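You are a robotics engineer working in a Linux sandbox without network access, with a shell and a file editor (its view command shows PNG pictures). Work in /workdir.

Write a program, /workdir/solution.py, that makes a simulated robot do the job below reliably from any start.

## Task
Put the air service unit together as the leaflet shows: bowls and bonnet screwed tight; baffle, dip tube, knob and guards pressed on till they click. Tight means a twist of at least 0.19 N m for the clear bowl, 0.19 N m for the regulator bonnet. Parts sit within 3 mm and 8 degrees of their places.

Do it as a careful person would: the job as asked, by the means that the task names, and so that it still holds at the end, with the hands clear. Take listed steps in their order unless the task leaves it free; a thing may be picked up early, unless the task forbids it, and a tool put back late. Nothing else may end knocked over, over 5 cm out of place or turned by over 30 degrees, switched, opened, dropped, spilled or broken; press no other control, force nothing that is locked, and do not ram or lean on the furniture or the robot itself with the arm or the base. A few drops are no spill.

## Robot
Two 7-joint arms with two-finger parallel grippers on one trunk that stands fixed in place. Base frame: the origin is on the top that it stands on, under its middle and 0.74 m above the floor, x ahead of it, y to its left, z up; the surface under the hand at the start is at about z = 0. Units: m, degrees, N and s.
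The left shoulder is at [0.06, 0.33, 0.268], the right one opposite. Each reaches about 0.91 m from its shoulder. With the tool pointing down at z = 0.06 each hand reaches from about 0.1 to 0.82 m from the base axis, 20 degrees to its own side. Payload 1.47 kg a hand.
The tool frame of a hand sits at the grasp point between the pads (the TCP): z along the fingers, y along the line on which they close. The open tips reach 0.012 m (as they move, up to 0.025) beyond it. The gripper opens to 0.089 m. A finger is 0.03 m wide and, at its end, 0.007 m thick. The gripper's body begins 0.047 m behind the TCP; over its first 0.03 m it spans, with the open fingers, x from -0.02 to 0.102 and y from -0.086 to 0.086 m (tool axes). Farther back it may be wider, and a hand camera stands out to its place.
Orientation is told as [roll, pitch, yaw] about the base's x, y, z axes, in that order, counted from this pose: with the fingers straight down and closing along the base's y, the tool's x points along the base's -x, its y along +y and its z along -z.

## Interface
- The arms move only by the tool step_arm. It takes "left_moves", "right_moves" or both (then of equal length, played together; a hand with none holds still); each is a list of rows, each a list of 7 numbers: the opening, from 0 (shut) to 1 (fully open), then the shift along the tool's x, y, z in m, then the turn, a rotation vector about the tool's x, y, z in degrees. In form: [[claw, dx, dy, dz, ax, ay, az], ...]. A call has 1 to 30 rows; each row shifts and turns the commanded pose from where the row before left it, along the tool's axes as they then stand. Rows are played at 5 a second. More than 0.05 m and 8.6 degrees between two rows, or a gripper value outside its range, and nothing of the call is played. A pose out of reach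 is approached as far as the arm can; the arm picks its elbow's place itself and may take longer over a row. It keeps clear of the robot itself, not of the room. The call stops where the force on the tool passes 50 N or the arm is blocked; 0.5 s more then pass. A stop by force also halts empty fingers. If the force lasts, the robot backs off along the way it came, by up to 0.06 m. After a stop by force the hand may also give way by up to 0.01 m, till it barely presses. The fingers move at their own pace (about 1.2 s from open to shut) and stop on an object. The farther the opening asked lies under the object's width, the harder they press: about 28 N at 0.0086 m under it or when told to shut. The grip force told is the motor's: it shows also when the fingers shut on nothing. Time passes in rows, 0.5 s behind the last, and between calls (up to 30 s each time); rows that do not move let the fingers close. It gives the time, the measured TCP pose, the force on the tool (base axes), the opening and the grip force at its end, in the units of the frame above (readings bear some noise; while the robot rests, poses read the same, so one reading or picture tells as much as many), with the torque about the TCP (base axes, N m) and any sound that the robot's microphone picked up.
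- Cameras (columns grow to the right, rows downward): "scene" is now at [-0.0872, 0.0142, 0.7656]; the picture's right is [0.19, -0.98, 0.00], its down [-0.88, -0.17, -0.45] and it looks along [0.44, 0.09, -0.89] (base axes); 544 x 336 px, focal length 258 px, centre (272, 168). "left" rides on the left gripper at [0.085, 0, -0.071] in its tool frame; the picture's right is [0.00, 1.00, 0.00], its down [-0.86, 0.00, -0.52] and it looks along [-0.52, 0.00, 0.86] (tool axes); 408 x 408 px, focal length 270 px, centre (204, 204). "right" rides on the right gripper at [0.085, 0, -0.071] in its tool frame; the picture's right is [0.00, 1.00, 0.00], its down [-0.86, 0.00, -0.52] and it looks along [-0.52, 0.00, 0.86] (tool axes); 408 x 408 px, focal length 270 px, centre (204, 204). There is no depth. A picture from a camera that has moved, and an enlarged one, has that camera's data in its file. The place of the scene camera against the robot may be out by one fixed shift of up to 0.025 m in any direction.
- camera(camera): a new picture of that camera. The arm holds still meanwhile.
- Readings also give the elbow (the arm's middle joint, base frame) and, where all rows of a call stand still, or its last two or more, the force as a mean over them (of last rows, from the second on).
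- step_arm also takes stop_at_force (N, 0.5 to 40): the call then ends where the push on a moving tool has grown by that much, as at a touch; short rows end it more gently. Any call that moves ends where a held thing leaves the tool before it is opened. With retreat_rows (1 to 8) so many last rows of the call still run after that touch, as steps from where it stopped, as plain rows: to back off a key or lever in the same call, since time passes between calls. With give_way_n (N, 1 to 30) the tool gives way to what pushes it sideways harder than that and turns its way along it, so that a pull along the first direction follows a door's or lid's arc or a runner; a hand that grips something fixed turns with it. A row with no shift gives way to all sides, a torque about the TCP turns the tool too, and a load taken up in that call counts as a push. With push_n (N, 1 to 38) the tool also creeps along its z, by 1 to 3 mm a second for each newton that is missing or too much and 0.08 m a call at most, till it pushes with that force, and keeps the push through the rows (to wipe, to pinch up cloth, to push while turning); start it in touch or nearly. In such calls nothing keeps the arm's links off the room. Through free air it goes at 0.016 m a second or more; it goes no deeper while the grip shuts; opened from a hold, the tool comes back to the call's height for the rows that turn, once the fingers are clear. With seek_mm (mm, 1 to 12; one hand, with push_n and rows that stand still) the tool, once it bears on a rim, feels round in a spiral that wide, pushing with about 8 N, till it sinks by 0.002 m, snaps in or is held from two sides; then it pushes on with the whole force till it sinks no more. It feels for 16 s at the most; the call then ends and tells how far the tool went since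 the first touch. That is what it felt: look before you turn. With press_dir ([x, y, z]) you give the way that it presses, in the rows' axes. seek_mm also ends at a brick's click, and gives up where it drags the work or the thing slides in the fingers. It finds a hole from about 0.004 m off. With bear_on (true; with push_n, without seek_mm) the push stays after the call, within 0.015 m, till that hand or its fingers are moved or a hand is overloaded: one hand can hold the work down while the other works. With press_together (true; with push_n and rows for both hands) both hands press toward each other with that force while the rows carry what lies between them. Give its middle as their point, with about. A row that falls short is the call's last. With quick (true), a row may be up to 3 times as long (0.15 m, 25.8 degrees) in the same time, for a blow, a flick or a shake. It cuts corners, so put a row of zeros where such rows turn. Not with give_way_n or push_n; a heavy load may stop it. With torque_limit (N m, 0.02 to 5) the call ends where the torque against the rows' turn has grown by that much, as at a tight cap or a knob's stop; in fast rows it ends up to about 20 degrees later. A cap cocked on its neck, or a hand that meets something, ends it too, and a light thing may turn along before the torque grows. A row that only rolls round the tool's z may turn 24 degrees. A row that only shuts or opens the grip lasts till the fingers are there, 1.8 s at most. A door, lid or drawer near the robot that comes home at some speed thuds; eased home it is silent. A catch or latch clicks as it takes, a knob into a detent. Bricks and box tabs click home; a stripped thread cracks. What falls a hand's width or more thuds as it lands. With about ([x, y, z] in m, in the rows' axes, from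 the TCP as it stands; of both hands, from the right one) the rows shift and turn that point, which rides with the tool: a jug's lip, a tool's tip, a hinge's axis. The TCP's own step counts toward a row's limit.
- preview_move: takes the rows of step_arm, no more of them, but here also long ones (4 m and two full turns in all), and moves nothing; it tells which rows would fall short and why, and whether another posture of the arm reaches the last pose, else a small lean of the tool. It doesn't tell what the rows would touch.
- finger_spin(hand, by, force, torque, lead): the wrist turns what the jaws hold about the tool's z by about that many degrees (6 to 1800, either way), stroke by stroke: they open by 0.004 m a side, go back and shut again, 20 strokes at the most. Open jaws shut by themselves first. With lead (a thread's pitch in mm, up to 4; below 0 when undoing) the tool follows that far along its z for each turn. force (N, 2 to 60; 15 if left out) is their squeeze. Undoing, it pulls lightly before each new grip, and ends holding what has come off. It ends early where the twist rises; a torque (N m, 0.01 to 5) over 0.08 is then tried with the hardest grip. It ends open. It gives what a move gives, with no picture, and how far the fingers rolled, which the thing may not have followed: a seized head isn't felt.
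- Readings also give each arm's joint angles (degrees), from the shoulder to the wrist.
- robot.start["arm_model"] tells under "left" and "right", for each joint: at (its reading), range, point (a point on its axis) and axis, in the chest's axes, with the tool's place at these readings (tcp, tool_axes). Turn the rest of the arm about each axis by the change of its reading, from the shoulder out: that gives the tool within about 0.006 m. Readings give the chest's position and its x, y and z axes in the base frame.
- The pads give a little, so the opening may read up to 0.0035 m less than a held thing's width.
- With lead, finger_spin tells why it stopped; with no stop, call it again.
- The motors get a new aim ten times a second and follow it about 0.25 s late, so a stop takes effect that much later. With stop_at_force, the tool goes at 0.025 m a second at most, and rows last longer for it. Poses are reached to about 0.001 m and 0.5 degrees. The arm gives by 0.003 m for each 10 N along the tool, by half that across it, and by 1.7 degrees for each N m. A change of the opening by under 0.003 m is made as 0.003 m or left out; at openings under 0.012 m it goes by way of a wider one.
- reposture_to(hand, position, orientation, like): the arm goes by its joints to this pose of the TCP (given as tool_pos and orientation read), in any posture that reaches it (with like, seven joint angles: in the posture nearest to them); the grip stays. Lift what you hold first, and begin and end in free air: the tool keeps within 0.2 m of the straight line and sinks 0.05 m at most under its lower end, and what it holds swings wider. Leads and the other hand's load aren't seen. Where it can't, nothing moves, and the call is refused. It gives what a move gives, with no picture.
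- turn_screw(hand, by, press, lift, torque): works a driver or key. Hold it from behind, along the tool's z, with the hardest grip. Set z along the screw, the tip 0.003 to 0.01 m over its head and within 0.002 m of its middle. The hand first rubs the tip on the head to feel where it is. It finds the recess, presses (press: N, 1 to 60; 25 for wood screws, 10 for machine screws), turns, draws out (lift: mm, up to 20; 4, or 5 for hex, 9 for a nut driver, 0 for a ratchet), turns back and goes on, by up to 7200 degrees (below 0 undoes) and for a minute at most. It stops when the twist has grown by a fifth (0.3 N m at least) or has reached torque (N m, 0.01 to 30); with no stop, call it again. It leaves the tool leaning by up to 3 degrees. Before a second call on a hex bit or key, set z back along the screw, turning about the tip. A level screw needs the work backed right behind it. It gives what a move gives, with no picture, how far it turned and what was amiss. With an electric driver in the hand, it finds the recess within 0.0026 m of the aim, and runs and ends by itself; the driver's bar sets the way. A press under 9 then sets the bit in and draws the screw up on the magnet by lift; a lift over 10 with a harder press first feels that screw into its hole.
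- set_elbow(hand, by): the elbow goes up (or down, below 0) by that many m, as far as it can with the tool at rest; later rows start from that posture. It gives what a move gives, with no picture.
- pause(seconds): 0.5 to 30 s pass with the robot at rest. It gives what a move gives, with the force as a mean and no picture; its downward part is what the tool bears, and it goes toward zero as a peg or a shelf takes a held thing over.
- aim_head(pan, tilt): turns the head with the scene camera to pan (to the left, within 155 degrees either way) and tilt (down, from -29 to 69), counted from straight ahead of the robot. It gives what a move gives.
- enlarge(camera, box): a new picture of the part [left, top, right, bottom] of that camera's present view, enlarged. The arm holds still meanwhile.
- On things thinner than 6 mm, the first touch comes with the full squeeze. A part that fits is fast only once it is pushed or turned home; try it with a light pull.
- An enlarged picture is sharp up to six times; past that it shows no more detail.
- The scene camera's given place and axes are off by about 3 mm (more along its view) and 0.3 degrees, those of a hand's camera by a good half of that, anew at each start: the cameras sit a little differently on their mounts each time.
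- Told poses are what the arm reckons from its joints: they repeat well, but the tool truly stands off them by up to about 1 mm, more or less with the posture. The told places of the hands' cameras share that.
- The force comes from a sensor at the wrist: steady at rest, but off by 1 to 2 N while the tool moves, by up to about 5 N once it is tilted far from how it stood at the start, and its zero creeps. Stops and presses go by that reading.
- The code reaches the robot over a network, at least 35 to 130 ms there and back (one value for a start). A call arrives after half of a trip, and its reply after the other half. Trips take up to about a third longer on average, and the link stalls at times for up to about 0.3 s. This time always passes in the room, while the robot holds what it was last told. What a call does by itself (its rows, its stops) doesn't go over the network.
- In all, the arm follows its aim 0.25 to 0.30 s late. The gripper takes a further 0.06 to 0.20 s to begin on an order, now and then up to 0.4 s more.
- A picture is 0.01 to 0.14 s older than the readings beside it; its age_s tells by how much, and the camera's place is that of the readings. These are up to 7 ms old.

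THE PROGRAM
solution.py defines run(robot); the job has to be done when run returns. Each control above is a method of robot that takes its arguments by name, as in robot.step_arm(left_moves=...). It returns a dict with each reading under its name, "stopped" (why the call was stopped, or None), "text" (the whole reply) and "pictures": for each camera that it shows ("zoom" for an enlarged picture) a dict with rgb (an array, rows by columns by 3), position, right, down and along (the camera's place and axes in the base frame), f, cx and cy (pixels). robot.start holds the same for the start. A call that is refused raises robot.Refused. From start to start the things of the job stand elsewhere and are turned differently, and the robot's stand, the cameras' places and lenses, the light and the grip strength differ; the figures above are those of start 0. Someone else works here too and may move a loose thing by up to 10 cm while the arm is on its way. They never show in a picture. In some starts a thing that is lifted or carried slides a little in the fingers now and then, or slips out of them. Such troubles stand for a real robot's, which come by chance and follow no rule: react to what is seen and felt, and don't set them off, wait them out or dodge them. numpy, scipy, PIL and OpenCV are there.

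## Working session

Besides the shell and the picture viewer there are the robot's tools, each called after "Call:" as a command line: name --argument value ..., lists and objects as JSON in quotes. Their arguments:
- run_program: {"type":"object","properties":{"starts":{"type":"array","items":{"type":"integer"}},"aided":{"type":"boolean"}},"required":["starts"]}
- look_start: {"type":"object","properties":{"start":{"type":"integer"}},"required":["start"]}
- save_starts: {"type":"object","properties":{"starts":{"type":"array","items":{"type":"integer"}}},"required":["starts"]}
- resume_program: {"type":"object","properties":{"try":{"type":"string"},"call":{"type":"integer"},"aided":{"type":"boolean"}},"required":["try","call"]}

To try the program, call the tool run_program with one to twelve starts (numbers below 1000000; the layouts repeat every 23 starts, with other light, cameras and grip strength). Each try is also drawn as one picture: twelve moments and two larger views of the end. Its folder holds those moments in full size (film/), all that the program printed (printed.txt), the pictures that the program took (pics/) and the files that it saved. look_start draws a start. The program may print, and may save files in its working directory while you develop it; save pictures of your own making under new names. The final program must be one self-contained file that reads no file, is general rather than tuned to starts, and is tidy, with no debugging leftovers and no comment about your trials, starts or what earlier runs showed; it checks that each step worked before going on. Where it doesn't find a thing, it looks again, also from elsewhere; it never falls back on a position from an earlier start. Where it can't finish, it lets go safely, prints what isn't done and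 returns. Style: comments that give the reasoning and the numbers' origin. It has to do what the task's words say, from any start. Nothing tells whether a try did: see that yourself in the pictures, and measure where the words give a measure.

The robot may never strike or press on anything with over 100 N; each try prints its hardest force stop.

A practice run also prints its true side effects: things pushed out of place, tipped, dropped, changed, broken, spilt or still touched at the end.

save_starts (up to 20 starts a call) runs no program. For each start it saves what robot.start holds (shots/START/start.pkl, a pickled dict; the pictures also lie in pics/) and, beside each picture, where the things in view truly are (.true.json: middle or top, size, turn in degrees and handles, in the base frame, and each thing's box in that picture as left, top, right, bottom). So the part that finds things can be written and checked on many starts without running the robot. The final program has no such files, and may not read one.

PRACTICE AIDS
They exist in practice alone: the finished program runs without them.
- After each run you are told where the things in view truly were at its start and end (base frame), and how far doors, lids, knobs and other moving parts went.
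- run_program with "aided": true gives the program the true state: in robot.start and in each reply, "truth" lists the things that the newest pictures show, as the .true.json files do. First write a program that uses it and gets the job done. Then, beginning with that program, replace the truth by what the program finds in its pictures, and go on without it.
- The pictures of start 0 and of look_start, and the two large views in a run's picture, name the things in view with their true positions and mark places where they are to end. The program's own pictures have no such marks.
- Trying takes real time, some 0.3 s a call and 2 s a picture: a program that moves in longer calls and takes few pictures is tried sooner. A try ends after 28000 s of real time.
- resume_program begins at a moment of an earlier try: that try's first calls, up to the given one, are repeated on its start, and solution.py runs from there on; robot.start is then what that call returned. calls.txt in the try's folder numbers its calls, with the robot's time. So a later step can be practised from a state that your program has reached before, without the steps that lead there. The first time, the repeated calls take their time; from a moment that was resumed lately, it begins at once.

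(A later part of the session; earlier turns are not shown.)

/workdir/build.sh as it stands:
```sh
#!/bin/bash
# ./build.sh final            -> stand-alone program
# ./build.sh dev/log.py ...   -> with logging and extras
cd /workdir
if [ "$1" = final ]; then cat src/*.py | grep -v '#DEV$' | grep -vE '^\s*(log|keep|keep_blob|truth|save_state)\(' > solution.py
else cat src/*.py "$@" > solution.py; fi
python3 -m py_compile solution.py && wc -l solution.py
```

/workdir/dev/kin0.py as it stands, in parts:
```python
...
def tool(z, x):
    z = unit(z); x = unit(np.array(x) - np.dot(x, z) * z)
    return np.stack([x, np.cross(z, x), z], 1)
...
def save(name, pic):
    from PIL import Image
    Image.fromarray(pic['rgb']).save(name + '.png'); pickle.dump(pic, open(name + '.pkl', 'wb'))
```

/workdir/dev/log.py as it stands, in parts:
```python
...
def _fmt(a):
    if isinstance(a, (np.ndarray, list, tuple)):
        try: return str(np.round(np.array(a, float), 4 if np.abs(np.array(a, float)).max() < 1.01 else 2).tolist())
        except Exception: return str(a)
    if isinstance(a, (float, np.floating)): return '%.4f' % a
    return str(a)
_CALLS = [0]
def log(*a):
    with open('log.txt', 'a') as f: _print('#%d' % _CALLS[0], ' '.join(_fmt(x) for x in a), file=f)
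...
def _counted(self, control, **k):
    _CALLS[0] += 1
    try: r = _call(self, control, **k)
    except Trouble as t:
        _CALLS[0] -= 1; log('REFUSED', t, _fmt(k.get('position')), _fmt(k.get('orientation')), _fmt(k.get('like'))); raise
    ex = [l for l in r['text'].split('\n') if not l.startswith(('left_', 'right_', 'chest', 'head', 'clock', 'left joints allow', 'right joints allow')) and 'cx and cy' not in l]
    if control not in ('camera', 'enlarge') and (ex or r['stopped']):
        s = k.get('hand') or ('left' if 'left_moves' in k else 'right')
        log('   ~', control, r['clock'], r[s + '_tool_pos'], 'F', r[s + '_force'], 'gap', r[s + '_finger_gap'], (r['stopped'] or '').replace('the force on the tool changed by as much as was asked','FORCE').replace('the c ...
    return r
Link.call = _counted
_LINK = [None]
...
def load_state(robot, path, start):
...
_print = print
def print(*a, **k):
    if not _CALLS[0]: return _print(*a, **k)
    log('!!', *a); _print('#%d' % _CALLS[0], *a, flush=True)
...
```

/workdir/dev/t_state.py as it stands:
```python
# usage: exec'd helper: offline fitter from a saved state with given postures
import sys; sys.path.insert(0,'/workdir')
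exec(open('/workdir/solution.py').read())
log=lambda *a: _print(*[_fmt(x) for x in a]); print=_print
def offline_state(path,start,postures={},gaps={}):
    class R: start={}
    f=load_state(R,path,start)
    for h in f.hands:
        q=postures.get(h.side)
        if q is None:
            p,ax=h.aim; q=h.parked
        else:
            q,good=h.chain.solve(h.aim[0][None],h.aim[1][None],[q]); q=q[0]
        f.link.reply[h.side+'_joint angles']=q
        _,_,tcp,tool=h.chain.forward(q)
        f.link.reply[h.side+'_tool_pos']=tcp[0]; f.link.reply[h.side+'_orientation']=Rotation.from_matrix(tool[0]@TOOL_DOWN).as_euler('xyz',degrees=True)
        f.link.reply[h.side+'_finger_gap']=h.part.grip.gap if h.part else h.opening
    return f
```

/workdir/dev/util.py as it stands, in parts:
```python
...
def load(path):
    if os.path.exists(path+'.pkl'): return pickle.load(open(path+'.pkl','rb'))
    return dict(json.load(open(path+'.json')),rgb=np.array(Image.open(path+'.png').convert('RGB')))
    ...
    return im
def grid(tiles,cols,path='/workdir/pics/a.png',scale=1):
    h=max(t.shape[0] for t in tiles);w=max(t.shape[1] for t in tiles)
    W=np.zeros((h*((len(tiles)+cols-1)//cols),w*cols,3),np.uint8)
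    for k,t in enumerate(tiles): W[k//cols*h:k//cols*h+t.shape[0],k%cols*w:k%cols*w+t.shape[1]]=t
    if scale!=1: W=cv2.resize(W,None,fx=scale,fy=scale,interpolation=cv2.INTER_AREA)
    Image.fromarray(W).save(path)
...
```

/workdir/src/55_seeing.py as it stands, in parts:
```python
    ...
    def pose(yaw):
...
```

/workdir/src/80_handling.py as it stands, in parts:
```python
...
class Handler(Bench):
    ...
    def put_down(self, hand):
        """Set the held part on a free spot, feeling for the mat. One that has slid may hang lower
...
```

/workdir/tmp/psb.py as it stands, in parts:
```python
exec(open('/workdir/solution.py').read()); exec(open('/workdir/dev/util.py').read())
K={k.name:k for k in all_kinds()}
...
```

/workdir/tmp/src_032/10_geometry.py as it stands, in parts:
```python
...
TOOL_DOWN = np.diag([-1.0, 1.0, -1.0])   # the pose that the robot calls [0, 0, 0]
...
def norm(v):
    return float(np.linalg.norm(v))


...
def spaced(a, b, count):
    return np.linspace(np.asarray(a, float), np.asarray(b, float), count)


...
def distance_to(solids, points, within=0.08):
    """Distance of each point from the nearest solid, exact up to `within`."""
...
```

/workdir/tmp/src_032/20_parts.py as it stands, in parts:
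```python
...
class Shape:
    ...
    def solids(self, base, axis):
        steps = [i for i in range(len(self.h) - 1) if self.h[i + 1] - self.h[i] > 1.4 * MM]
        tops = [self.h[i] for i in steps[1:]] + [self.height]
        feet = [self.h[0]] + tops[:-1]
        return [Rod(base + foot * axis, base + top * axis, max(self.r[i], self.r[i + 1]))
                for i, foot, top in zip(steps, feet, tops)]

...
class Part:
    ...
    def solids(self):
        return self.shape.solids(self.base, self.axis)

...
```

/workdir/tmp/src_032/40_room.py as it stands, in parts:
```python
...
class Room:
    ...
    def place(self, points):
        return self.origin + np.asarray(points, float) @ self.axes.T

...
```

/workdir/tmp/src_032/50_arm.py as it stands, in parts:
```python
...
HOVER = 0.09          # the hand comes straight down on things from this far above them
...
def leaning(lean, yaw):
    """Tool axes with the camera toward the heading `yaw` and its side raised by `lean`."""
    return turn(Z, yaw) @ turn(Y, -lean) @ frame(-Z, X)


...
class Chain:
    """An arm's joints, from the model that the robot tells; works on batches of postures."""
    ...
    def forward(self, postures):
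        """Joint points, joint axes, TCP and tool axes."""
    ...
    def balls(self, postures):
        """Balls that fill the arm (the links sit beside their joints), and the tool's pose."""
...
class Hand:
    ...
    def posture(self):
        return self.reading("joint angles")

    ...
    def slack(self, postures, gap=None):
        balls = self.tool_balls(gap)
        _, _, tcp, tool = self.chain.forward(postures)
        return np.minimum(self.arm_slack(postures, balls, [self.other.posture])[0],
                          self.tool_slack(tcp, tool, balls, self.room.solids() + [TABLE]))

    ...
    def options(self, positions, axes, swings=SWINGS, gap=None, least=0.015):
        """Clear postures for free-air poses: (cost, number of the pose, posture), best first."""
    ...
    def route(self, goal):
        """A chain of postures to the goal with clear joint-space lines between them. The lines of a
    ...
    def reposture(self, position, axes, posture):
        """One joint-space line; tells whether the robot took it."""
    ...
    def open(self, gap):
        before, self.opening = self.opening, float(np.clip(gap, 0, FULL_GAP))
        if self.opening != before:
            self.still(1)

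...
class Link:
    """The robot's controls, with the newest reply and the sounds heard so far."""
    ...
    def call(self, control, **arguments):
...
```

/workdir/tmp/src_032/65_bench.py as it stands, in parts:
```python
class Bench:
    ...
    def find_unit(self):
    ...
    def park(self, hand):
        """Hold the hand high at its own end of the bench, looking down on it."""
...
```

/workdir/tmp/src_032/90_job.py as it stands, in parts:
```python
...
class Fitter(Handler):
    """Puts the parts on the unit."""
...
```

View /workdir/runs/032_start28/film.png

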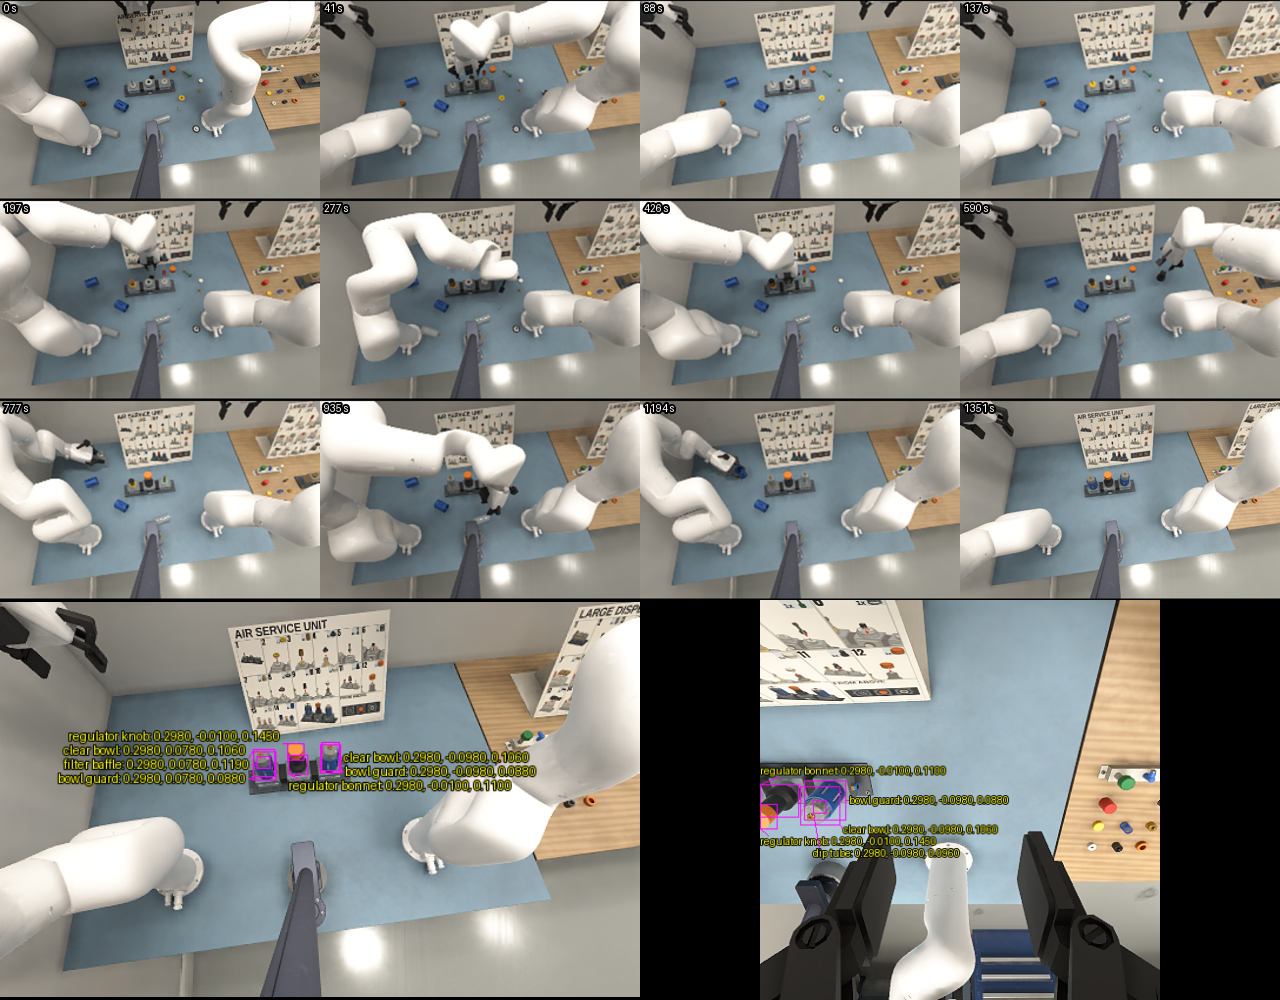

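```bash
cd /workdir && cat > tmp/fw.py <<'EOF'
exec(open('/workdir/dev/t_state.py').read())
for st in ('555','557'):
    f=offline_state('032_start28/state'+st,5,{'left':np.array([102.26,-39.36,0,167.86,-6.81,80.87,-10.7])}); h=f.hands[0]
    print(st,h.posture,h.aim[0],'wall y',f.room.place([0,0.6,0]),f.room.axes[0])
    c,r,_,_=h.chain.balls(h.posture); c=c[0]
    for i in range(len(r)): print(i,c[i].round(3),r[i],'%.3f'%(distance_to(f.room.solids(),c[i][None],0.3)[0]-r[i]))
    print(h.chain.forward(h.posture)[0][0].round(3))
EOF
python3 tmp/fw.py
```

```text
555 [ 7.13880836e+01 -4.70320462e+01  0.00000000e+00  1.68613001e+02
 -3.44924870e-02  7.61294205e+01 -9.55279445e-02] [0.1082 0.1869 0.1346] wall y [2.97950215e-01 5.89846952e-01 1.60147416e-04] [9.99999997e-01 8.09463904e-05 0.00000000e+00]
0 [0.06  0.33  0.038] 0.052 0.141
1 [0.06  0.33  0.084] 0.052 0.148
2 [0.06 0.33 0.13] 0.052 0.164
3 [0.06  0.33  0.176] 0.052 0.187
4 [0.06  0.33  0.222] 0.052 0.208
5 [0.06  0.33  0.268] 0.052 0.208
6 [0.079 0.336 0.268] 0.052 0.201
7 [-0.021  0.303  0.268] 0.052 0.235
8 [-0.035  0.345  0.309] 0.052 0.193
9 [-0.049  0.386  0.35 ] 0.052 0.152
10 [0.03  0.42  0.357] 0.052 0.118
11 [0.018 0.455 0.391] 0.052 0.083
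12 [0.006 0.49  0.425] 0.052 0.048
13 [-0.016  0.493  0.506] 0.052 0.045
14 [0.034 0.51  0.506] 0.052 0.028
15 [0.084 0.527 0.506] 0.052 0.011
16 [0.092 0.485 0.48 ] 0.05 0.055
17 [0.112 0.41  0.524] 0.05 0.130
18 [0.038 0.394 0.529] 0.045 0.150
19 [0.049 0.362 0.508] 0.045 0.183
20 [0.06  0.33  0.487] 0.045 0.215
21 [0.071 0.297 0.466] 0.045 0.247
22 [0.122 0.288 0.45 ] 0.04 0.260
23 [0.14  0.261 0.431] 0.04 0.260
24 [0.158 0.234 0.412] 0.04 0.260
25 [0.175 0.207 0.393] 0.04 0.260
26 [0.109 0.184 0.393] 0.047 0.253
27 [0.12 0.15 0.38] 0.047 0.253
28 [0.132 0.116 0.368] 0.047 0.237
29 [0.128 0.129 0.325] 0.042 0.218
30 [0.123 0.144 0.277] 0.042 0.191
[[ 0.06   0.33   0.268]
 [ 0.06   0.33   0.268]
 [-0.008  0.533  0.468]
 [ 0.003  0.499  0.506]
 [ 0.109  0.184  0.393]
 [ 0.109  0.184  0.393]
 [ 0.123  0.144  0.277]]
557 [ 72.13161233 -48.65364276   0.         167.5528704    0.84938212
  73.27740686  -3.43764878] [0.1103 0.1632 0.1461] wall y [2.97950215e-01 5.89846952e-01 1.60147416e-04] [9.99999997e-01 8.09463904e-05 0.00000000e+00]
0 [0.06  0.33  0.038] 0.052 0.141
1 [0.06  0.33  0.084] 0.052 0.148
2 [0.06 0.33 0.13] 0.052 0.164
3 [0.06  0.33  0.176] 0.052 0.187
4 [0.06  0.33  0.222] 0.052 0.208
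5 [0.06  0.33  0.268] 0.052 0.208
6 [0.079 0.336 0.268] 0.052 0.202
7 [-0.021  0.304  0.268] 0.052 0.234
8 [-0.035  0.347  0.308] 0.052 0.191
9 [-0.049  0.39   0.347] 0.052 0.148
10 [0.03  0.423 0.354] 0.052 0.115
11 [0.019 0.459 0.387] 0.052 0.079
12 [0.007 0.494 0.42 ] 0.052 0.043
13 [-0.016  0.5    0.501] 0.052 0.038
14 [0.034 0.516 0.501] 0.052 0.021
15 [0.084 0.533 0.501] 0.052 0.005
16 [0.093 0.489 0.477] 0.05 0.050
17 [0.111 0.417 0.524] 0.05 0.123
18 [0.037 0.402 0.529] 0.045 0.143
19 [0.048 0.369 0.51 ] 0.045 0.176
20 [0.058 0.335 0.49 ] 0.045 0.209
21 [0.069 0.302 0.471] 0.045 0.243
22 [0.12  0.291 0.456] 0.04 0.259
23 [0.138 0.263 0.438] 0.04 0.260
24 [0.155 0.235 0.42 ] 0.04 0.260
25 [0.173 0.207 0.402] 0.04 0.260
26 [0.107 0.185 0.403] 0.047 0.253
27 [0.118 0.15  0.394] 0.047 0.253
28 [0.13  0.115 0.385] 0.047 0.251
29 [0.126 0.124 0.341] 0.042 0.230
30 [0.122 0.134 0.293] 0.042 0.199
[[ 0.06   0.33   0.268]
 [ 0.06   0.33   0.268]
 [-0.008  0.539  0.462]
 [ 0.003  0.507  0.501]
 [ 0.107  0.185  0.403]
 [ 0.107  0.185  0.403]
 [ 0.122  0.134  0.293]]
```

```bash
cd /workdir && cat > solution.py <<'EOF'
def run(robot):
    s = robot.start
    print({k: s[k] for k in s if k.startswith('left') or k in ('clock', 'stopped')})
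    print(s['text'])
    robot.aim_head(pan=70, tilt=30)
    robot.camera(camera='scene')
    robot.aim_head(pan=60, tilt=55)
    robot.camera(camera='scene')
EOF
```

```text
(no output)
```

Call:
resume_program --try "032_start28" --call 554 --aided true

```text
start 28: the program ran to its end; ended at 765 s after 4 calls; force stops 0; side effects: su bowl0 is still touched; pressed on wallx+ with the arm or base; picture: runs/033_start28/film.png
truly, at the start (base frame, m): swirl ring middle [0.209, -0.187, 0.005], turned -78.0 degrees; filter element middle [0.245, 0.372, 0.017], turned -37.0 degrees; regulator diaphragm middle [0.024, -0.232, 0.01], turned 82.0 degrees; main spring middle [0.385, -0.109, 0.018], turned 130.0 degrees; spring button middle [0.306, -0.324, 0.006], turned -58.0 degrees; filter baffle middle [0.372, -0.03, 0.009], turned -8.0 degrees; clear bowl middle [0.063, 0.211, 0.022], turned -115.0 degrees; bowl guard middle [0.369, 0.323, 0.026], turned -159.0 degrees; clear bowl middle [0.094, -0.048, 0.022], turned 103.0 degrees; bowl guard middle [0.199, 0.155, 0.026], turned 144.0 degrees; regulator knob middle [0.407, -0.168, 0.011], turned 171.0 degrees; dip tube middle [0.367, -0.251, 0.009], turned 40.0 degrees; leaflet middle [0.556, -0.091, 0.133], turned -88.0 degrees
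truly, at the end (base frame, m): swirl ring middle [0.298, 0.078, 0.071], turned -19.0 degrees; filter element middle [0.298, 0.078, 0.093], turned -37.0 degrees; main spring middle [0.298, -0.01, 0.105], turned 145.0 degrees; filter baffle middle [0.298, 0.078, 0.119], turned -25.0 degrees; clear bowl middle [0.109, 0.187, 0.122], turned 107.0 degrees; clear bowl middle [0.094, -0.048, 0.022], turned 103.0 degrees; bowl guard middle [0.199, 0.155, 0.026], turned 144.0 degrees; regulator bonnet middle [0.298, -0.01, 0.11], turned -10.0 degrees; regulator knob middle [0.298, -0.01, 0.145], turned -174.0 degrees; dip tube middle [0.298, -0.098, 0.096], turned -16.0 degrees
{'stopped': 'stopped (left hand): the arm was blocked (forearm on something outside); the commanded pose is now the measured one', 'clock': 762.0, 'left_tool_pos': [0.1085, 0.188, 0.1338], 'left_orientation': [-0.2, -17.8, 108.7], 'left_force': [0.3, -0.7, -0.4], 'left_moment': [0.11, 0.02, 0.0], 'left_finger_gap': 0.0439, 'left_grip_force': 21.9, 'left_joint angles': [83.6, -48.1, -12.7, 168.7, -8.3, 76.7, 8.4], 'left_elbow': [0.0509, 0.514, 0.5021]}
clock: 762.0
left_tool_pos: [0.1085, 0.188, 0.1338]
left_orientation: [-0.2, -17.8, 108.7]
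left_force: [0.3, -0.7, -0.4]
left_moment: [0.11, 0.02, 0.0]
left_finger_gap: 0.0439
left_grip_force: 21.9
left_joint angles: [83.6, -48.1, -12.7, 168.7, -8.3, 76.7, 8.4]
left_elbow: [0.0509, 0.514, 0.5021]
right_tool_pos: [0.3603, -0.3576, 0.4008]
right_orientation: [0.0, 0.1, -179.7]
right_force: [-0.5, -0.3, 0.2]
right_moment: [0.06, -0.07, 0.0]
right_finger_gap: 0.0889
right_grip_force: 0.1
right_joint angles: [-4.2, -32.0, -0.7, 117.7, -0.3, 94.1, -5.1]
right_elbow: [-0.0501, -0.3219, 0.5441]
the left forearm leant on something, up to 198 N
chest position: [0.0003, 0.0002, 0.2681]
chest axes: [[1.0, 0.0, 0.0], [0.0, 1.0, 0.0], [0.0, 0.0, 1.0]]
head pan, tilt: [-7.5, 67.8]
hardest press of base, trunk or arm so far: 159 N
stops so far: 1
stopped (left hand): the arm was blocked (forearm on something outside); the commanded pose is now the measured one
```

```bash
cd /workdir && ./build.sh dev/log.py && cat > tmp/fw.py <<'EOF'
exec(open('/workdir/dev/t_state.py').read())
f=offline_state('032_start28/state555',5,{'left':np.array([102.26,-39.36,0,167.86,-6.81,80.87,-10.7])}); h=f.hands[0]
q=np.array([83.6, -48.1, -12.7, 168.7, -8.3, 76.7, 8.4])
c,r,tcp,_=h.chain.balls(q); c=c[0]; print(tcp,h.chain.forward(q)[0][0,3])
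for i in range(10,19): print(i,c[i].round(3),r[i],'%.4f'%(distance_to(f.room.solids(),c[i][None],0.3)[0]-r[i]))
q0=np.array([102.26,-39.36,0,167.86,-6.81,80.87,-10.7])
print('start slack',h.slack(np.array([q0,q])))
for t in np.linspace(0,2,9):
    p=q0+t*(q-q0); c,r,tcp,_=h.chain.balls(p); print(t,p.round(1),tcp[0].round(3),h.slack(p[None]),(0.59-c[0,:,1]-r).min().round(4))
EOF
python3 tmp/fw.py; ls runs/033_start28/pics; cat runs/033_start28/calls.txt | tail -12
```

```text
2323 solution.py
[[0.10850212 0.18778185 0.13358218]] [0.05094876 0.51418619 0.50181321]
10 [0.049 0.426 0.355] 0.052 0.1116
11 [0.045 0.463 0.388] 0.052 0.0746
12 [0.041 0.5   0.422] 0.052 0.0376
13 [0.032 0.509 0.505] 0.052 0.0288
14 [0.082 0.522 0.496] 0.052 0.0154
15 [0.132 0.536 0.488] 0.052 0.0020
16 [0.134 0.492 0.463] 0.05 0.0477
17 [0.156 0.419 0.507] 0.05 0.1211
18 [0.083 0.408 0.525] 0.045 0.1367
start slack [ 0.00238599 -0.00596941]
0.0 [102.3 -39.4   0.  167.9  -6.8  80.9 -10.7] [0.062 0.21  0.124] [0.00238599] 0.0617
0.25 [ 97.6 -41.5  -3.2 168.1  -7.2  79.8  -5.9] [0.072 0.203 0.126] [0.01011631] 0.0527
0.5 [ 92.9 -43.7  -6.4 168.3  -7.6  78.8  -1.1] [0.083 0.197 0.128] [0.01921605] 0.041
0.75 [ 88.3 -45.9  -9.5 168.5  -7.9  77.7   3.6] [0.095 0.192 0.131] [0.0127485] 0.0209
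1.0 [ 83.6 -48.1 -12.7 168.7  -8.3  76.7   8.4] [0.109 0.188 0.134] [-0.00596941] 0.0022
1.25 [ 78.9 -50.3 -15.9 168.9  -8.7  75.7  13.2] [0.123 0.185 0.137] [-0.02285651] -0.0147
1.5 [ 74.3 -52.5 -19.  169.1  -9.   74.6  18. ] [0.137 0.185 0.14 ] [-0.03754973] -0.0294
1.75 [ 69.6 -54.7 -22.2 169.3  -9.4  73.6  22.7] [0.152 0.185 0.144] [-0.04972536] -0.0416
2.0 [ 64.9 -56.8 -25.4 169.5  -9.8  72.5  27.5] [0.168 0.188 0.148] [-0.05910569] -0.051
605_scene.json
605_scene.png
607_scene.json
607_scene.png
547 753.1 s step_arm
548 753.2 s enlarge
549 755.4 s step_arm
550 756.8 s step_arm
551 756.9 s enlarge
552 758.7 s step_arm
553 758.8 s enlarge
554 762.0 s reposture_to
555 763.9 s aim_head
556 764.0 s camera
557 765.3 s aim_head
558 765.4 s camera
```

```bash
cd /workdir && python3 - <<'EOF'
p='dev/log.py'; s=open(p).read()
s=s.replace("""    _CALLS[0] += 1
    try: r = _call""","""    _CALLS[0] += 1
    before = self.reply.get(str(k.get('hand')) + '_joint angles')
    try: r = _call""")
s=s.replace("""    return r
Link.call = _counted""","""    if control == 'reposture_to':
        with open('moves.txt', 'a') as f: _print(_CALLS[0], k['hand'], r['clock'], _fmt(before), _fmt(k['like']), _fmt(r[k['hand'] + '_joint angles']), r['stopped'], file=f)
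    if 'leant' in r['text']: print('LEANT', [l for l in r['text'].split('\\n') if 'leant' in l])
    return r
Link.call = _counted""")
open(p,'w').write(s)
EOF
cat > dev/e16.py <<'EOF'
def run(robot):
    f = load_state(robot, '032_start28/state555', 5); h = f.hands[0]; h.aim = h.pose
    print('posture', h.posture, h.slack(h.posture[None]), h.pose[0])
    part = h.part
    ways = f.planner.put_down(part, h, part.grip, h.pick.lean_down, h.pose[0], HOVER)
    for w in ways[:2]:
        print('goal', w[2].round(1), w[0].round(3))
        for k in range(4):
            try: print('  route', [q.round(0).tolist() for q in h.route(w[2])])
            except Trouble as t: print(t)
    try: f.put_down(h)
    except Trouble as t: print(t, h.posture)
EOF
./build.sh dev/log.py dev/e16.py
```

```text
2339 solution.py
```

Call:
resume_program --try "032_start28" --call 553 --aided true

```text
start 28: the program ran to its end; ended at 764 s after 1 calls; force stops 0; side effects: su bowl0 is still touched; picture: runs/034_start28/film.png
truly, at the start (base frame, m): swirl ring middle [0.209, -0.187, 0.005], turned -78.0 degrees; filter element middle [0.245, 0.372, 0.017], turned -37.0 degrees; regulator diaphragm middle [0.024, -0.232, 0.01], turned 82.0 degrees; main spring middle [0.385, -0.109, 0.018], turned 130.0 degrees; spring button middle [0.306, -0.324, 0.006], turned -58.0 degrees; filter baffle middle [0.372, -0.03, 0.009], turned -8.0 degrees; clear bowl middle [0.063, 0.211, 0.022], turned -115.0 degrees; bowl guard middle [0.369, 0.323, 0.026], turned -159.0 degrees; clear bowl middle [0.094, -0.048, 0.022], turned 103.0 degrees; bowl guard middle [0.199, 0.155, 0.026], turned 144.0 degrees; regulator knob middle [0.407, -0.168, 0.011], turned 171.0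 degrees; dip tube middle [0.367, -0.251, 0.009], turned 40.0 degrees; leaflet middle [0.556, -0.091, 0.133], turned -88.0 degrees
truly, at the end (base frame, m): swirl ring middle [0.298, 0.078, 0.071], turned -19.0 degrees; filter element middle [0.298, 0.078, 0.093], turned -37.0 degrees; main spring middle [0.298, -0.01, 0.105], turned 145.0 degrees; filter baffle middle [0.298, 0.078, 0.119], turned -25.0 degrees; clear bowl middle [0.11, 0.185, 0.123], turned 107.0 degrees; bowl guard middle [0.369, 0.323, 0.026], turned -159.0 degrees; clear bowl middle [0.094, -0.048, 0.022], turned 103.0 degrees; bowl guard middle [0.199, 0.155, 0.026], turned 144.0 degrees; regulator bonnet middle [0.298, -0.01, 0.11], turned -10.0 degrees; regulator knob middle [0.298, -0.01, 0.145], turned -174.0 degrees; dip tube middle [0.298, -0.098, 0.096], turned -16.0 degrees
#555 posture [ 99.4 -39.6   2.8 168.   -5.4  80.6 -11.8] [0.00232231] [0.0623 0.2098 0.1239]
#555 goal [ 30.8  12.7 -35.  131.3 -24.3  90.5 154.9] [0.298 0.464 0.142]
#555   route [[31.0, 13.0, -35.0, 131.0, -24.0, 91.0, 155.0]]
#555   route [[31.0, 13.0, -35.0, 131.0, -24.0, 91.0, 155.0]]
#555   route [[31.0, 13.0, -35.0, 131.0, -24.0, 91.0, 155.0]]
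#555   route [[31.0, 13.0, -35.0, 131.0, -24.0, 91.0, 155.0]]
#555 goal [ 45.8  44.6 -70.  118.7   8.1  99.2 137.8] [0.3   0.47  0.142]
#555   route [[60.0, -9.0, -36.0, 120.0, -6.0, 90.0, 52.0], [46.0, 45.0, -70.0, 119.0, 8.0, 99.0, 138.0]]
#555   route [[60.0, 5.0, -39.0, 126.0, 1.0, 93.0, 75.0], [46.0, 45.0, -70.0, 119.0, 8.0, 99.0, 138.0]]
#555   route [[88.0, -30.0, -33.0, 136.0, 6.0, 80.0, 24.0], [46.0, 45.0, -70.0, 119.0, 8.0, 99.0, 138.0]]
#555   route [[79.0, -11.0, -56.0, 136.0, -5.0, 95.0, 74.0], [46.0, 45.0, -70.0, 119.0, 8.0, 99.0, 138.0]]
#556 LEANT ['the left forearm leant on something, up to 163 N']
#556 the left arm was stopped on its way [ 83.6 -47.9 -12.8 168.4  -8.2  76.7   8.5]
```

```bash
cd /workdir && cat runs/034_start28/moves.txt; cat runs/034_start28/log.txt | cut -c1-400 | tail -8; cat > tmp/fw.py <<'EOF'
exec(open('/workdir/dev/t_state.py').read())
f=offline_state('032_start28/state555',5,{'left':np.array([102.26,-39.36,0,167.86,-6.81,80.87,-10.7])}); h=f.hands[0]
q0=np.array([ 99.4,-39.6,2.8,168.,-5.4,80.6,-11.8]); g=np.array([ 30.8,12.7,-35.,131.3,-24.3,90.5,154.9])
for t in np.linspace(0,1,11):
    p=q0+t*(g-q0); c,r,tcp,tool=h.chain.balls(p); print('%.1f'%t,p.round(1),tcp[0].round(3),Rotation.from_matrix(tool[0]@TOOL_DOWN).as_euler('xyz',degrees=True).round(1),h.slack(p[None]).round(4),(0.59-c[0,:,1]-r).min().round(4))
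EOF
python3 tmp/fw.py; grep -h "REFUSED" runs/0[23]*/log.txt | cut -c1-260 | sed 's/^#[0-9]* //' | cut -c1-200 | sort | uniq -c | sort -rn | head
```

```text
556 left 764.0 [99.4, -39.6, 2.8, 168.0, -5.4, 80.6, -11.8] [30.77, 12.71, -35.0, 131.33, -24.33, 90.53, 154.88] [83.6, -47.9, -12.8, 168.4, -8.2, 76.7, 8.5] stopped (left hand): the arm was blocked (forearm on something outside); the commanded pose is now the measured one
#555 !! goal [45.8, 44.6, -70.0, 118.7, 8.1, 99.2, 137.8] [0.3, 0.47, 0.142]
#555 !!   route [[60.0, -9.0, -36.0, 120.0, -6.0, 90.0, 52.0], [46.0, 45.0, -70.0, 119.0, 8.0, 99.0, 138.0]]
#555 !!   route [[60.0, 5.0, -39.0, 126.0, 1.0, 93.0, 75.0], [46.0, 45.0, -70.0, 119.0, 8.0, 99.0, 138.0]]
#555 !!   route [[88.0, -30.0, -33.0, 136.0, 6.0, 80.0, 24.0], [46.0, 45.0, -70.0, 119.0, 8.0, 99.0, 138.0]]
#555 !!   route [[79.0, -11.0, -56.0, 136.0, -5.0, 95.0, 74.0], [46.0, 45.0, -70.0, 119.0, 8.0, 99.0, 138.0]]
#556    ~ reposture_to 764.0000 [0.109, 0.1861, 0.1348] F [0.4, -0.4, -0.2] gap 0.0439 stopped (left hand): the arm was blocked (forearm on something outside); the commanded pose is now the measured one ['the left forearm leant on something, up to 163 N', 'hardest press of base, trunk or arm so far: 130 N', 'stops so far: 1']
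#556 !! LEANT ['the left forearm leant on something, up to 163 N']
#556 !! the left arm was stopped on its way [83.6, -47.9, -12.8, 168.4, -8.2, 76.7, 8.5]
0.0 [ 99.4 -39.6   2.8 168.   -5.4  80.6 -11.8] [0.062 0.21  0.124] [ -0.2 -29.8  64.9] [0.0023] 0.059
0.1 [ 92.5 -34.4  -1.  164.3  -7.3  81.6   4.9] [0.084 0.202 0.13 ] [ -8.8 -31.   92.3] [0.012] 0.0782
0.2 [ 85.7 -29.1  -4.8 160.7  -9.2  82.6  21.5] [0.112 0.199 0.134] [-18.8 -29.6 120.3] [0.0246] 0.0962
0.3 [ 78.8 -23.9  -8.5 157.  -11.1  83.6  38.2] [0.144 0.202 0.137] [-28.6 -24.9 147.6] [0.0331] 0.1088
0.4 [ 72.  -18.7 -12.3 153.3 -13.   84.6  54.9] [0.178 0.213 0.137] [-36.8 -16.9 173. ] [0.035] 0.1193
0.5 [ 65.1 -13.5 -16.1 149.6 -14.8  85.6  71.6] [0.213 0.233 0.137] [ -42.6   -6.  -163.8] [0.035] 0.1292
0.6 [ 58.2  -8.2 -19.9 146.  -16.7  86.5  88.2] [0.245 0.263 0.136] [ -45.6    7.1 -142.4] [0.035] 0.138
0.7 [ 51.4  -3.  -23.7 142.3 -18.6  87.5 104.9] [0.272 0.303 0.136] [ -45.3   21.7 -121.5] [0.035] 0.1451
0.8 [ 44.5   2.2 -27.4 138.6 -20.5  88.5 121.6] [0.291 0.351 0.136] [-40.6  36.9 -99.1] [0.035] 0.1501
0.9 [ 37.7   7.5 -31.2 135.  -22.4  89.5 138.2] [0.301 0.406 0.138] [-27.7  51.  -71. ] [0.035] 0.1526
1.0 [ 30.8  12.7 -35.  131.3 -24.3  90.5 154.9] [0.299 0.464 0.142] [  0.1  59.9 -30. ] [0.035] 0.1415
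      4 REFUSED reposture_to was refused: it found no way there; nothing moved [0.156, -0.2937, 0.1187] [0.0, 60.0, -0.0] [62.84, 64.13, 0.0, 49.99, 51.27, 99.02, -124.71]
      4 REFUSED reposture_to was refused: it found no way there; nothing moved [0.1557, -0.2936, 0.1177] [0.0, 60.0, -0.0] [62.88, 64.09, 0.0, 50.21, 51.27, 98.87, -124.83]
      3 REFUSED reposture_to was refused: it found no way there; nothing moved [0.2251, -0.5326, 0.4148] [-57.71, 60.07, 60.38] [82.53, 60.09, -3.18, 30.58, -52.51, 26.78, 32.54]
      1 REFUSED reposture_to was refused: it found no way there; nothing moved [0.5942, -0.1637, 0.1861] [-32.75, -13.27, 123.27] [23.97, 7.03, -11.06, 125.04, 51.54, 29.68, 32.28]
      1 REFUSED reposture_to was refused: it found no way there; nothing moved [0.5784, -0.3439, 0.1179] [0.0, 60.0, -90.0] [-23.04, 35.11, 0.0, 99.77, 53.34, 83.53, -138.98]
      1 REFUSED reposture_to was refused: it found no way there; nothing moved [0.5774, -0.4759, 0.1018] [-34.73, 18.68, 94.78] [-10.03, 15.45, -0.3, 142.77, 20.2, -17.71, 47.64]
      1 REFUSED reposture_to was refused: it found no way there; nothing moved [0.5737, -0.3795, 0.1443] [0.0, 64.0, 180.0] [-11.16, 22.19, 0.0, 153.35, -11.61, -59.62, 0.99]
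      1 REFUSED reposture_to was refused: it found no way there; nothing moved [0.5728, 0.5429, 0.1317] [-0.0, -45.0, -30.0] [-33.28, 16.21, 0.0, 121.97, 69.62, 42.36, 62.13]
      1 REFUSED reposture_to was refused: it found no way there; nothing moved [0.5725, 0.543, 0.1318] [-0.0, -45.0, -30.0] [-33.31, 16.17, 0.0, 122.0, 69.6, 42.38, 62.12]
      1 REFUSED reposture_to was refused: it found no way there; nothing moved [0.5586, -0.1719, 0.1445] [0.0, 69.0, -90.0] [-6.52, 26.62, 0.0, 114.67, 71.71, 77.67, -140.5]
```

```bash
cd /workdir && cat > dev/e16.py <<'EOF'
def run(robot):
    f = load_state(robot, '032_start28/state555', 5); h = f.hands[0]; h.aim = h.pose
    q0 = h.posture; g = np.array([30.8, 12.7, -35., 131.3, -24.3, 90.5, 154.9])
    def to(q, name):
        _, _, tcp, tool = h.chain.forward(q); t0 = f.link.call('pause', seconds=0.5)['clock']; a = h.posture
        try: ok = h.reposture(tcp[0], tool[0], q)
        except Trouble as t: ok = str(t)
        _print(name, ok, 'dt %.1f' % (f.link.reply['clock'] - t0), 'max %.0f' % np.abs(q - a).max(), 'off', (h.posture - q).round(0).tolist())
    for s in (0.05, 0.1, 0.2, 0.35, 0.5, 0.75):
        to(q0 + s * (g - q0), 'to %.2f' % s); to(q0, '  back')
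    to(q0 + 0.2 * (g - q0), 'to .2'); to(g, 'to goal'); to(q0 + 0.5 * (g - q0), 'to .5'); to(g, 'to goal')
EOF
./build.sh dev/log.py dev/e16.py
```

```text
2338 solution.py
```

Call:
resume_program --try "032_start28" --call 553

```text
start 28: the program ran to its end; ended at 806 s after 32 calls; force stops 0; side effects: su bowl0 is still touched; picture: runs/035_start28/film.png
truly, at the start (base frame, m): swirl ring middle [0.209, -0.187, 0.005], turned -78.0 degrees; filter element middle [0.245, 0.372, 0.017], turned -37.0 degrees; regulator diaphragm middle [0.024, -0.232, 0.01], turned 82.0 degrees; main spring middle [0.385, -0.109, 0.018], turned 130.0 degrees; spring button middle [0.306, -0.324, 0.006], turned -58.0 degrees; filter baffle middle [0.372, -0.03, 0.009], turned -8.0 degrees; clear bowl middle [0.063, 0.211, 0.022], turned -115.0 degrees; bowl guard middle [0.369, 0.323, 0.026], turned -159.0 degrees; clear bowl middle [0.094, -0.048, 0.022], turned 103.0 degrees; bowl guard middle [0.199, 0.155, 0.026], turned 144.0 degrees; regulator knob middle [0.407, -0.168, 0.011], turned 171.0 degrees; dip tube middle [0.367, -0.251, 0.009], turned 40.0 degrees; leaflet middle [0.556, -0.091, 0.133], turned -88.0 degrees
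truly, at the end (base frame, m): swirl ring middle [0.298, 0.078, 0.071], turned -19.0 degrees; filter element middle [0.298, 0.078, 0.093], turned -37.0 degrees; filter baffle middle [0.298, 0.078, 0.119], turned -25.0 degrees; clear bowl middle [0.288, 0.469, 0.141], turned -30.0 degrees; bowl guard middle [0.369, 0.323, 0.026], turned -159.0 degrees; clear bowl middle [0.094, -0.048, 0.022], turned 103.0 degrees; bowl guard middle [0.199, 0.155, 0.026], turned 144.0 degrees; regulator bonnet middle [0.298, -0.01, 0.11], turned -10.0 degrees; regulator knob middle [0.298, -0.01, 0.145], turned -174.0 degrees; dip tube middle [0.298, -0.098, 0.096], turned -16.0 degrees
to 0.05 True dt 0.9 max 8 off [-2.0, -0.0, 2.0, 0.0, 1.0, -0.0, -1.0]
  back True dt 1.0 max 7 off [-2.0, -0.0, 2.0, -0.0, 1.0, 0.0, -1.0]
to 0.10 True dt 1.1 max 18 off [-2.0, -0.0, 2.0, -0.0, 1.0, -0.0, -1.0]
  back True dt 1.1 max 15 off [-2.0, -0.0, 2.0, 0.0, 1.0, 0.0, -1.0]
to 0.20 True dt 1.4 max 34 off [-3.0, -0.0, 3.0, 0.0, 1.0, -0.0, -1.0]
  back True dt 1.4 max 32 off [0.0, 0.0, -1.0, 0.0, -0.0, 0.0, 0.0]
to 0.35 True dt 2.0 max 58 off [-3.0, 0.0, 3.0, 0.0, 1.0, -0.0, -1.0]
  back True dt 1.9 max 58 off [1.0, -0.0, -1.0, 0.0, -0.0, 0.0, 1.0]
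to 0.50 True dt 2.4 max 83 off [-3.0, 0.0, 3.0, 0.0, 0.0, -0.0, -0.0]
  back True dt 2.4 max 83 off [1.0, -0.0, -1.0, 0.0, -0.0, 0.0, 0.0]
to 0.75 True dt 3.4 max 125 off [-2.0, -0.0, 2.0, 0.0, -0.0, -0.0, 0.0]
  back True dt 3.4 max 125 off [-2.0, -1.0, 2.0, 0.0, 1.0, 0.0, -1.0]
to .2 True dt 1.4 max 34 off [-3.0, -0.0, 3.0, 0.0, 1.0, -0.0, -1.0]
#583 LEANT ['the left forearm leant on something, up to 31 N']
to goal the left arm was stopped on its way dt 2.1 max 134 off [27.0, -62.0, 19.0, 37.0, 5.0, -17.0, -83.0]
to .5 True dt 1.5 max 35 off [-2.0, 0.0, 2.0, 0.0, 0.0, -0.0, -0.0]
to goal True dt 2.6 max 84 off [0.0, 0.0, -0.0, 0.0, 0.0, 0.0, 0.0]
```

```bash
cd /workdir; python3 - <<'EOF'
import pickle,glob,json
for n in range(20):
    ts=[t for f in glob.glob('/workdir/shots/%d/pics/*scene*.true.json'%n) for t in json.load(open(f))['things'] if t['name']=='leaflet']
    print(n,ts[0]['centre'] if ts else None,end='; ')
EOF
cat > dev/e16.py <<'EOF'
def run(robot):
    f = Fitter(robot); f.find_unit(); h = f.hands[0]; f.park(f.hands[1]); f.park(h)
    rng = np.random.default_rng(int(abs(robot.start['left_tool_pos'][0]) * 1e4)); out = []
    while len(out) < 130:
        q0 = h.posture
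        pos = np.array([rng.uniform(0.1, 0.55), rng.uniform(-0.1, 0.55), rng.uniform(0.2, 0.4)])
        ax = leaning(rng.choice([0, 0, -30, -45, 30, 45, 60]), rng.uniform(0, 360))
        o = h.options([pos], [ax], least=0.035)
        if not o: continue
        g = o[rng.integers(len(o))][2]
        if rng.random() < 0.4: g = q0 + (g - q0) * rng.uniform(0.3, 1)
        way = spaced(q0, g, 41)
        if h.slack(way).min() < 0.03: continue
        _, _, tcp, tool = h.chain.forward(way)
        if tcp[:, 2].min() < 0.18: continue
        t0 = f.link.call('pause', seconds=0.5)['clock']
        try: ok = h.reposture(tcp[-1], tool[-1], g)
        except Trouble as t: ok = 'stop'
        out.append((q0, g, h.posture, ok, f.link.reply['clock'] - t0, f.link.reply['text']))
        if ok == 'stop': break
    pickle.dump((out, h.chain.__dict__), open('moves.pkl', 'wb'))
EOF
./build.sh dev/log.py dev/e16.py
```

```text
0 [0.61, 0.165, 0.133]; 1 [0.627, -0.06, 0.133]; 2 [0.627, -0.01, 0.133]; 3 [0.617, 0.033, 0.133]; 4 [0.627, 0.04, 0.133]; 5 [0.556, -0.091, 0.133]; 6 [0.568, -0.141, 0.133]; 7 [0.627, 0.04, 0.133]; 8 [0.627, 0.04, 0.133]; 9 [0.572, -0.021, 0.133]; 10 [0.627, 0.04, 0.133]; 11 [0.577, 0.09, 0.133]; 12 [0.627, 0.09, 0.133]; 13 [0.627, 0.14, 0.133]; 14 None; 15 [0.627, 0.04, 0.133]; 16 [0.577, 0.09, 0.133]; 17 [0.617, 0.097, 0.133]; 18 [0.577, 0.09, 0.133]; 19 [0.627, 0.04, 0.133]; 2348 solution.py
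```

Call:
run_program --starts '[13,0,12]' --aided true

```text
start 13: the program ran to its end; ended at 572 s after 263 calls; force stops 0; side effects: none; picture: runs/036_start13/film.png
truly, at the start (base frame, m): swirl ring middle [0.437, 0.176, 0.005], turned 128.0 degrees; filter element middle [0.387, 0.338, 0.017], turned -38.0 degrees; brass poppet middle [0.196, 0.177, 0.009], turned -83.0 degrees; regulator diaphragm middle [0.246, 0.148, 0.01], turned -76.0 degrees; main spring middle [0.442, -0.014, 0.018], turned 43.0 degrees; spring button middle [0.342, -0.052, 0.006], turned 81.0 degrees; filter baffle middle [0.477, 0.296, 0.009], turned -10.0 degrees; clear bowl middle [0.343, 0.544, 0.022], turned -2.0 degrees; bowl guard middle [0.59, 0.532, 0.026], turned -121.0 degrees; clear bowl middle [0.223, 0.007, 0.022], turned 29.0 degrees; bowl guard middle [0.301, 0.421, 0.026], turned 77.0 degrees; regulator bonnet middle [0.523, -0.22, 0.021], turned 178.0 degrees; regulator knob middle [0.347, -0.277, 0.011], turned 85.0 degrees; dip tube middle [0.215, -0.125, 0.009], turned -137.0 degrees; leaflet middle [0.627, 0.14, 0.133], turned -90.0 degrees
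truly, at the end (base frame, m): swirl ring middle [0.437, 0.176, 0.005], turned 128.0 degrees; filter element middle [0.387, 0.338, 0.017], turned -38.0 degrees; poppet spring middle [0.162, 0.116, 0.008], turned -144.0 degrees; brass poppet middle [0.196, 0.177, 0.009], turned -83.0 degrees; regulator diaphragm middle [0.246, 0.148, 0.01], turned -76.0 degrees; main spring middle [0.442, -0.014, 0.018], turned 43.0 degrees; spring button middle [0.342, -0.052, 0.006], turned 81.0 degrees; filter baffle middle [0.477, 0.296, 0.009], turned -10.0 degrees; clear bowl middle [0.343, 0.544, 0.022], turned -2.0 degrees; bowl guard middle [0.59, 0.532, 0.026], turned -121.0 degrees; clear bowl middle [0.223, 0.007, 0.022], turned 29.0 degrees; bowl guard middle [0.301, 0.421, 0.026], turned 77.0 degrees; regulator bonnet middle [0.523, -0.22, 0.021], turned 178.0 degrees; regulator knob middle [0.347, -0.277, 0.011], turned 85.0 degrees; dip tube middle [0.215, -0.125, 0.009], turned -137.0 degrees

start 0: the program ran to its end; ended at 547 s after 263 calls; force stops 0; side effects: none; picture: runs/036_start0/film.png
truly, at the start (base frame, m): swirl ring middle [0.286, 0.38, 0.005], turned 99.0 degrees; poppet spring middle [0.278, 0.201, 0.008], turned -73.0 degrees; regulator diaphragm middle [0.434, -0.113, 0.01], turned 49.0 degrees; main spring middle [0.255, -0.09, 0.018], turned 69.0 degrees; spring button middle [0.274, 0.043, 0.006], turned -44.0 degrees; filter baffle middle [0.364, 0.392, 0.009], turned 163.0 degrees; clear bowl middle [0.235, 0.109, 0.022], turned -171.0 degrees; bowl guard middle [0.394, 0.494, 0.026], turned -119.0 degrees; clear bowl middle [0.101, 0.158, 0.022], turned 54.0 degrees; bowl guard middle [0.237, 0.297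, 0.026], turned -9.0 degrees; regulator bonnet middle [0.582, -0.138, 0.021], turned -88.0 degrees; regulator knob middle [0.094, -0.085, 0.011], turned -171.0 degrees; dip tube middle [0.462, 0.136, 0.009], turned 97.0 degrees; leaflet middle [0.61, 0.165, 0.133], turned -90.0 degrees
truly, at the end (base frame, m): swirl ring middle [0.286, 0.38, 0.005], turned 99.0 degrees; poppet spring middle [0.278, 0.201, 0.008], turned -73.0 degrees; brass poppet middle [0.34, -0.265, 0.009], turned -104.0 degrees; regulator diaphragm middle [0.434, -0.113, 0.01], turned 49.0 degrees; main spring middle [0.255, -0.09, 0.018], turned 69.0 degrees; spring button middle [0.274, 0.043, 0.006], turned -44.0 degrees; filter baffle middle [0.364, 0.392, 0.009], turned 163.0 degrees; clear bowl middle [0.235, 0.109, 0.022], turned -171.0 degrees; bowl guard middle [0.394, 0.494, 0.026], turned -119.0 degrees; clear bowl middle [0.101, 0.158, 0.022], turned 54.0 degrees; bowl guard middle [0.237, 0.297, 0.026], turned -9.0 degrees; regulator bonnet middle [0.582, -0.138, 0.021], turned -88.0 degrees; regulator knob middle [0.094, -0.085, 0.011], turned -171.0 degrees; dip tube middle [0.462, 0.136, 0.009], turned 97.0 degrees; leaflet middle [0.61, 0.165, 0.133], turned -90.0 degrees

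start 12: the program ran to its end; ended at 554 s after 263 calls; force stops 0; side effects: none; picture: runs/036_start12/film.png
truly, at the start (base frame, m): filter element middle [0.185, 0.287, 0.017], turned -93.0 degrees; brass poppet middle [0.394, -0.116, 0.009], turned 60.0 degrees; regulator diaphragm middle [0.277, -0.291, 0.01], turned 42.0 degrees; main spring middle [0.216, -0.148, 0.018], turned 33.0 degrees; spring button middle [0.135, 0.13, 0.006], turned 100.0 degrees; filter baffle middle [0.269, 0.149, 0.009], turned 178.0 degrees; clear bowl middle [0.445, 0.304, 0.022], turned -173.0 degrees; bowl guard middle [0.483, 0.403, 0.026], turned -84.0 degrees; clear bowl middle [0.174, -0.238, 0.022], turned 63.0 degrees; bowl guard middle [0.468, 0.051, 0.026], turned -31.0 degrees; regulator bonnet middle [0.434, -0.241, 0.021], turned -131.0 degrees; regulator knob middle [0.185, -0.334, 0.011], turned 176.0 degrees; dip tube middle [0.233, -0.049, 0.009], turned -87.0 degrees; leaflet middle [0.627, 0.09, 0.133], turned -90.0 degrees
truly, at the end (base frame, m): filter element middle [0.185, 0.287, 0.017], turned -93.0 degrees; poppet spring middle [0.315, -0.193, 0.008], turned -114.0 degrees; brass poppet middle [0.394, -0.116, 0.009], turned 60.0 degrees; regulator diaphragm middle [0.277, -0.291, 0.01], turned 42.0 degrees; main spring middle [0.216, -0.148, 0.018], turned 33.0 degrees; spring button middle [0.135, 0.13, 0.006], turned 100.0 degrees; filter baffle middle [0.269, 0.149, 0.009], turned 178.0 degrees; clear bowl middle [0.445, 0.304, 0.022], turned -173.0 degrees; bowl guard middle [0.483, 0.403, 0.026], turned -84.0 degrees; clear bowl middle [0.174, -0.238, 0.022], turned 63.0 degrees; bowl guard middle [0.468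, 0.051, 0.026], turned -31.0 degrees; regulator bonnet middle [0.434, -0.241, 0.021], turned -131.0 degrees; regulator knob middle [0.185, -0.334, 0.011], turned 176.0 degrees; dip tube middle [0.233, -0.049, 0.009], turned -87.0 degrees; leaflet middle [0.627, 0.09, 0.133], turned -90.0 degrees
```

```bash
cd /workdir && cat > tmp/mv.py <<'EOF'
exec(open('/workdir/solution.py').read()); exec(open('/workdir/dev/util.py').read()); print=_print
rows=[]
for f in glob.glob('/workdir/runs/036_start*/moves.pkl'):
    out,ch=pickle.load(open(f,'rb')); c=Chain.__new__(Chain); c.__dict__.update(ch)
    for q0,g,got,ok,dt,text in out:
        _,_,tcp,tool=c.forward(spaced(q0,g,41)); d=tcp-tcp[0]; L=norm(d[-1]); u=d[-1]/L
        seg=np.linalg.norm(d-np.clip(d@u,0,L)[:,None]*u,axis=1).max()
        bul=np.linalg.norm(tcp-spaced(tcp[0],tcp[-1],41),axis=1).max()
        path=np.linalg.norm(np.diff(tcp,axis=0),axis=1).sum()
        rot=Rotation.from_matrix(tool[:-1].transpose(0,2,1)@tool[1:]).magnitude().sum()*57.3
        sink=min(tcp[0,2],tcp[-1,2])-tcp[:,2].min()
        tilt=np.degrees(np.arccos(-tool[:,2,2]))
        rows.append((ok is True,dt,np.abs(g-q0).max(),np.abs(g-q0).argmax(),seg,bul,path,rot,sink,np.abs(got-g).max(),tilt.max()-max(tilt[0],tilt[-1]),*np.abs(g-q0)))
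R=np.array(rows,float); np.save('/workdir/tmp/mv.npy',R)
print(len(R),(R[:,0]==0).sum())
import matplotlib; matplotlib.use('Agg'); import matplotlib.pyplot as P
g=R[R[:,0]==1]
fig,ax=P.subplots(1,3,figsize=(16,6))
s=ax[0].scatter(g[:,2],g[:,1],c=g[:,4],s=10); P.colorbar(s)
ax[1].scatter(g[:,6],g[:,1],c=g[:,4],s=10); ax[2].scatter(g[:,7],g[:,1],c=g[:,4],s=10)
P.tight_layout(); P.savefig('/workdir/pics/a.png',dpi=80)
EOF
python3 tmp/mv.py || python3 -c "import matplotlib"
```

```text
390 0/workdir/tmp/mv.py:12: RuntimeWarning: invalid value encountered in arccos
  tilt=np.degrees(np.arccos(-tool[:,2,2]))
Traceback (most recent call last):
  File "/workdir/tmp/mv.py", line 16, in <module>
    import matplotlib; matplotlib.use('Agg'); import matplotlib.pyplot as P
    ^^^^^^^^^^^^^^^^^
ModuleNotFoundError: No module named 'matplotlib'
Traceback (most recent call last):
  File "<string>", line 1, in <module>
    import matplotlib
ModuleNotFoundError: No module named 'matplotlib'
```

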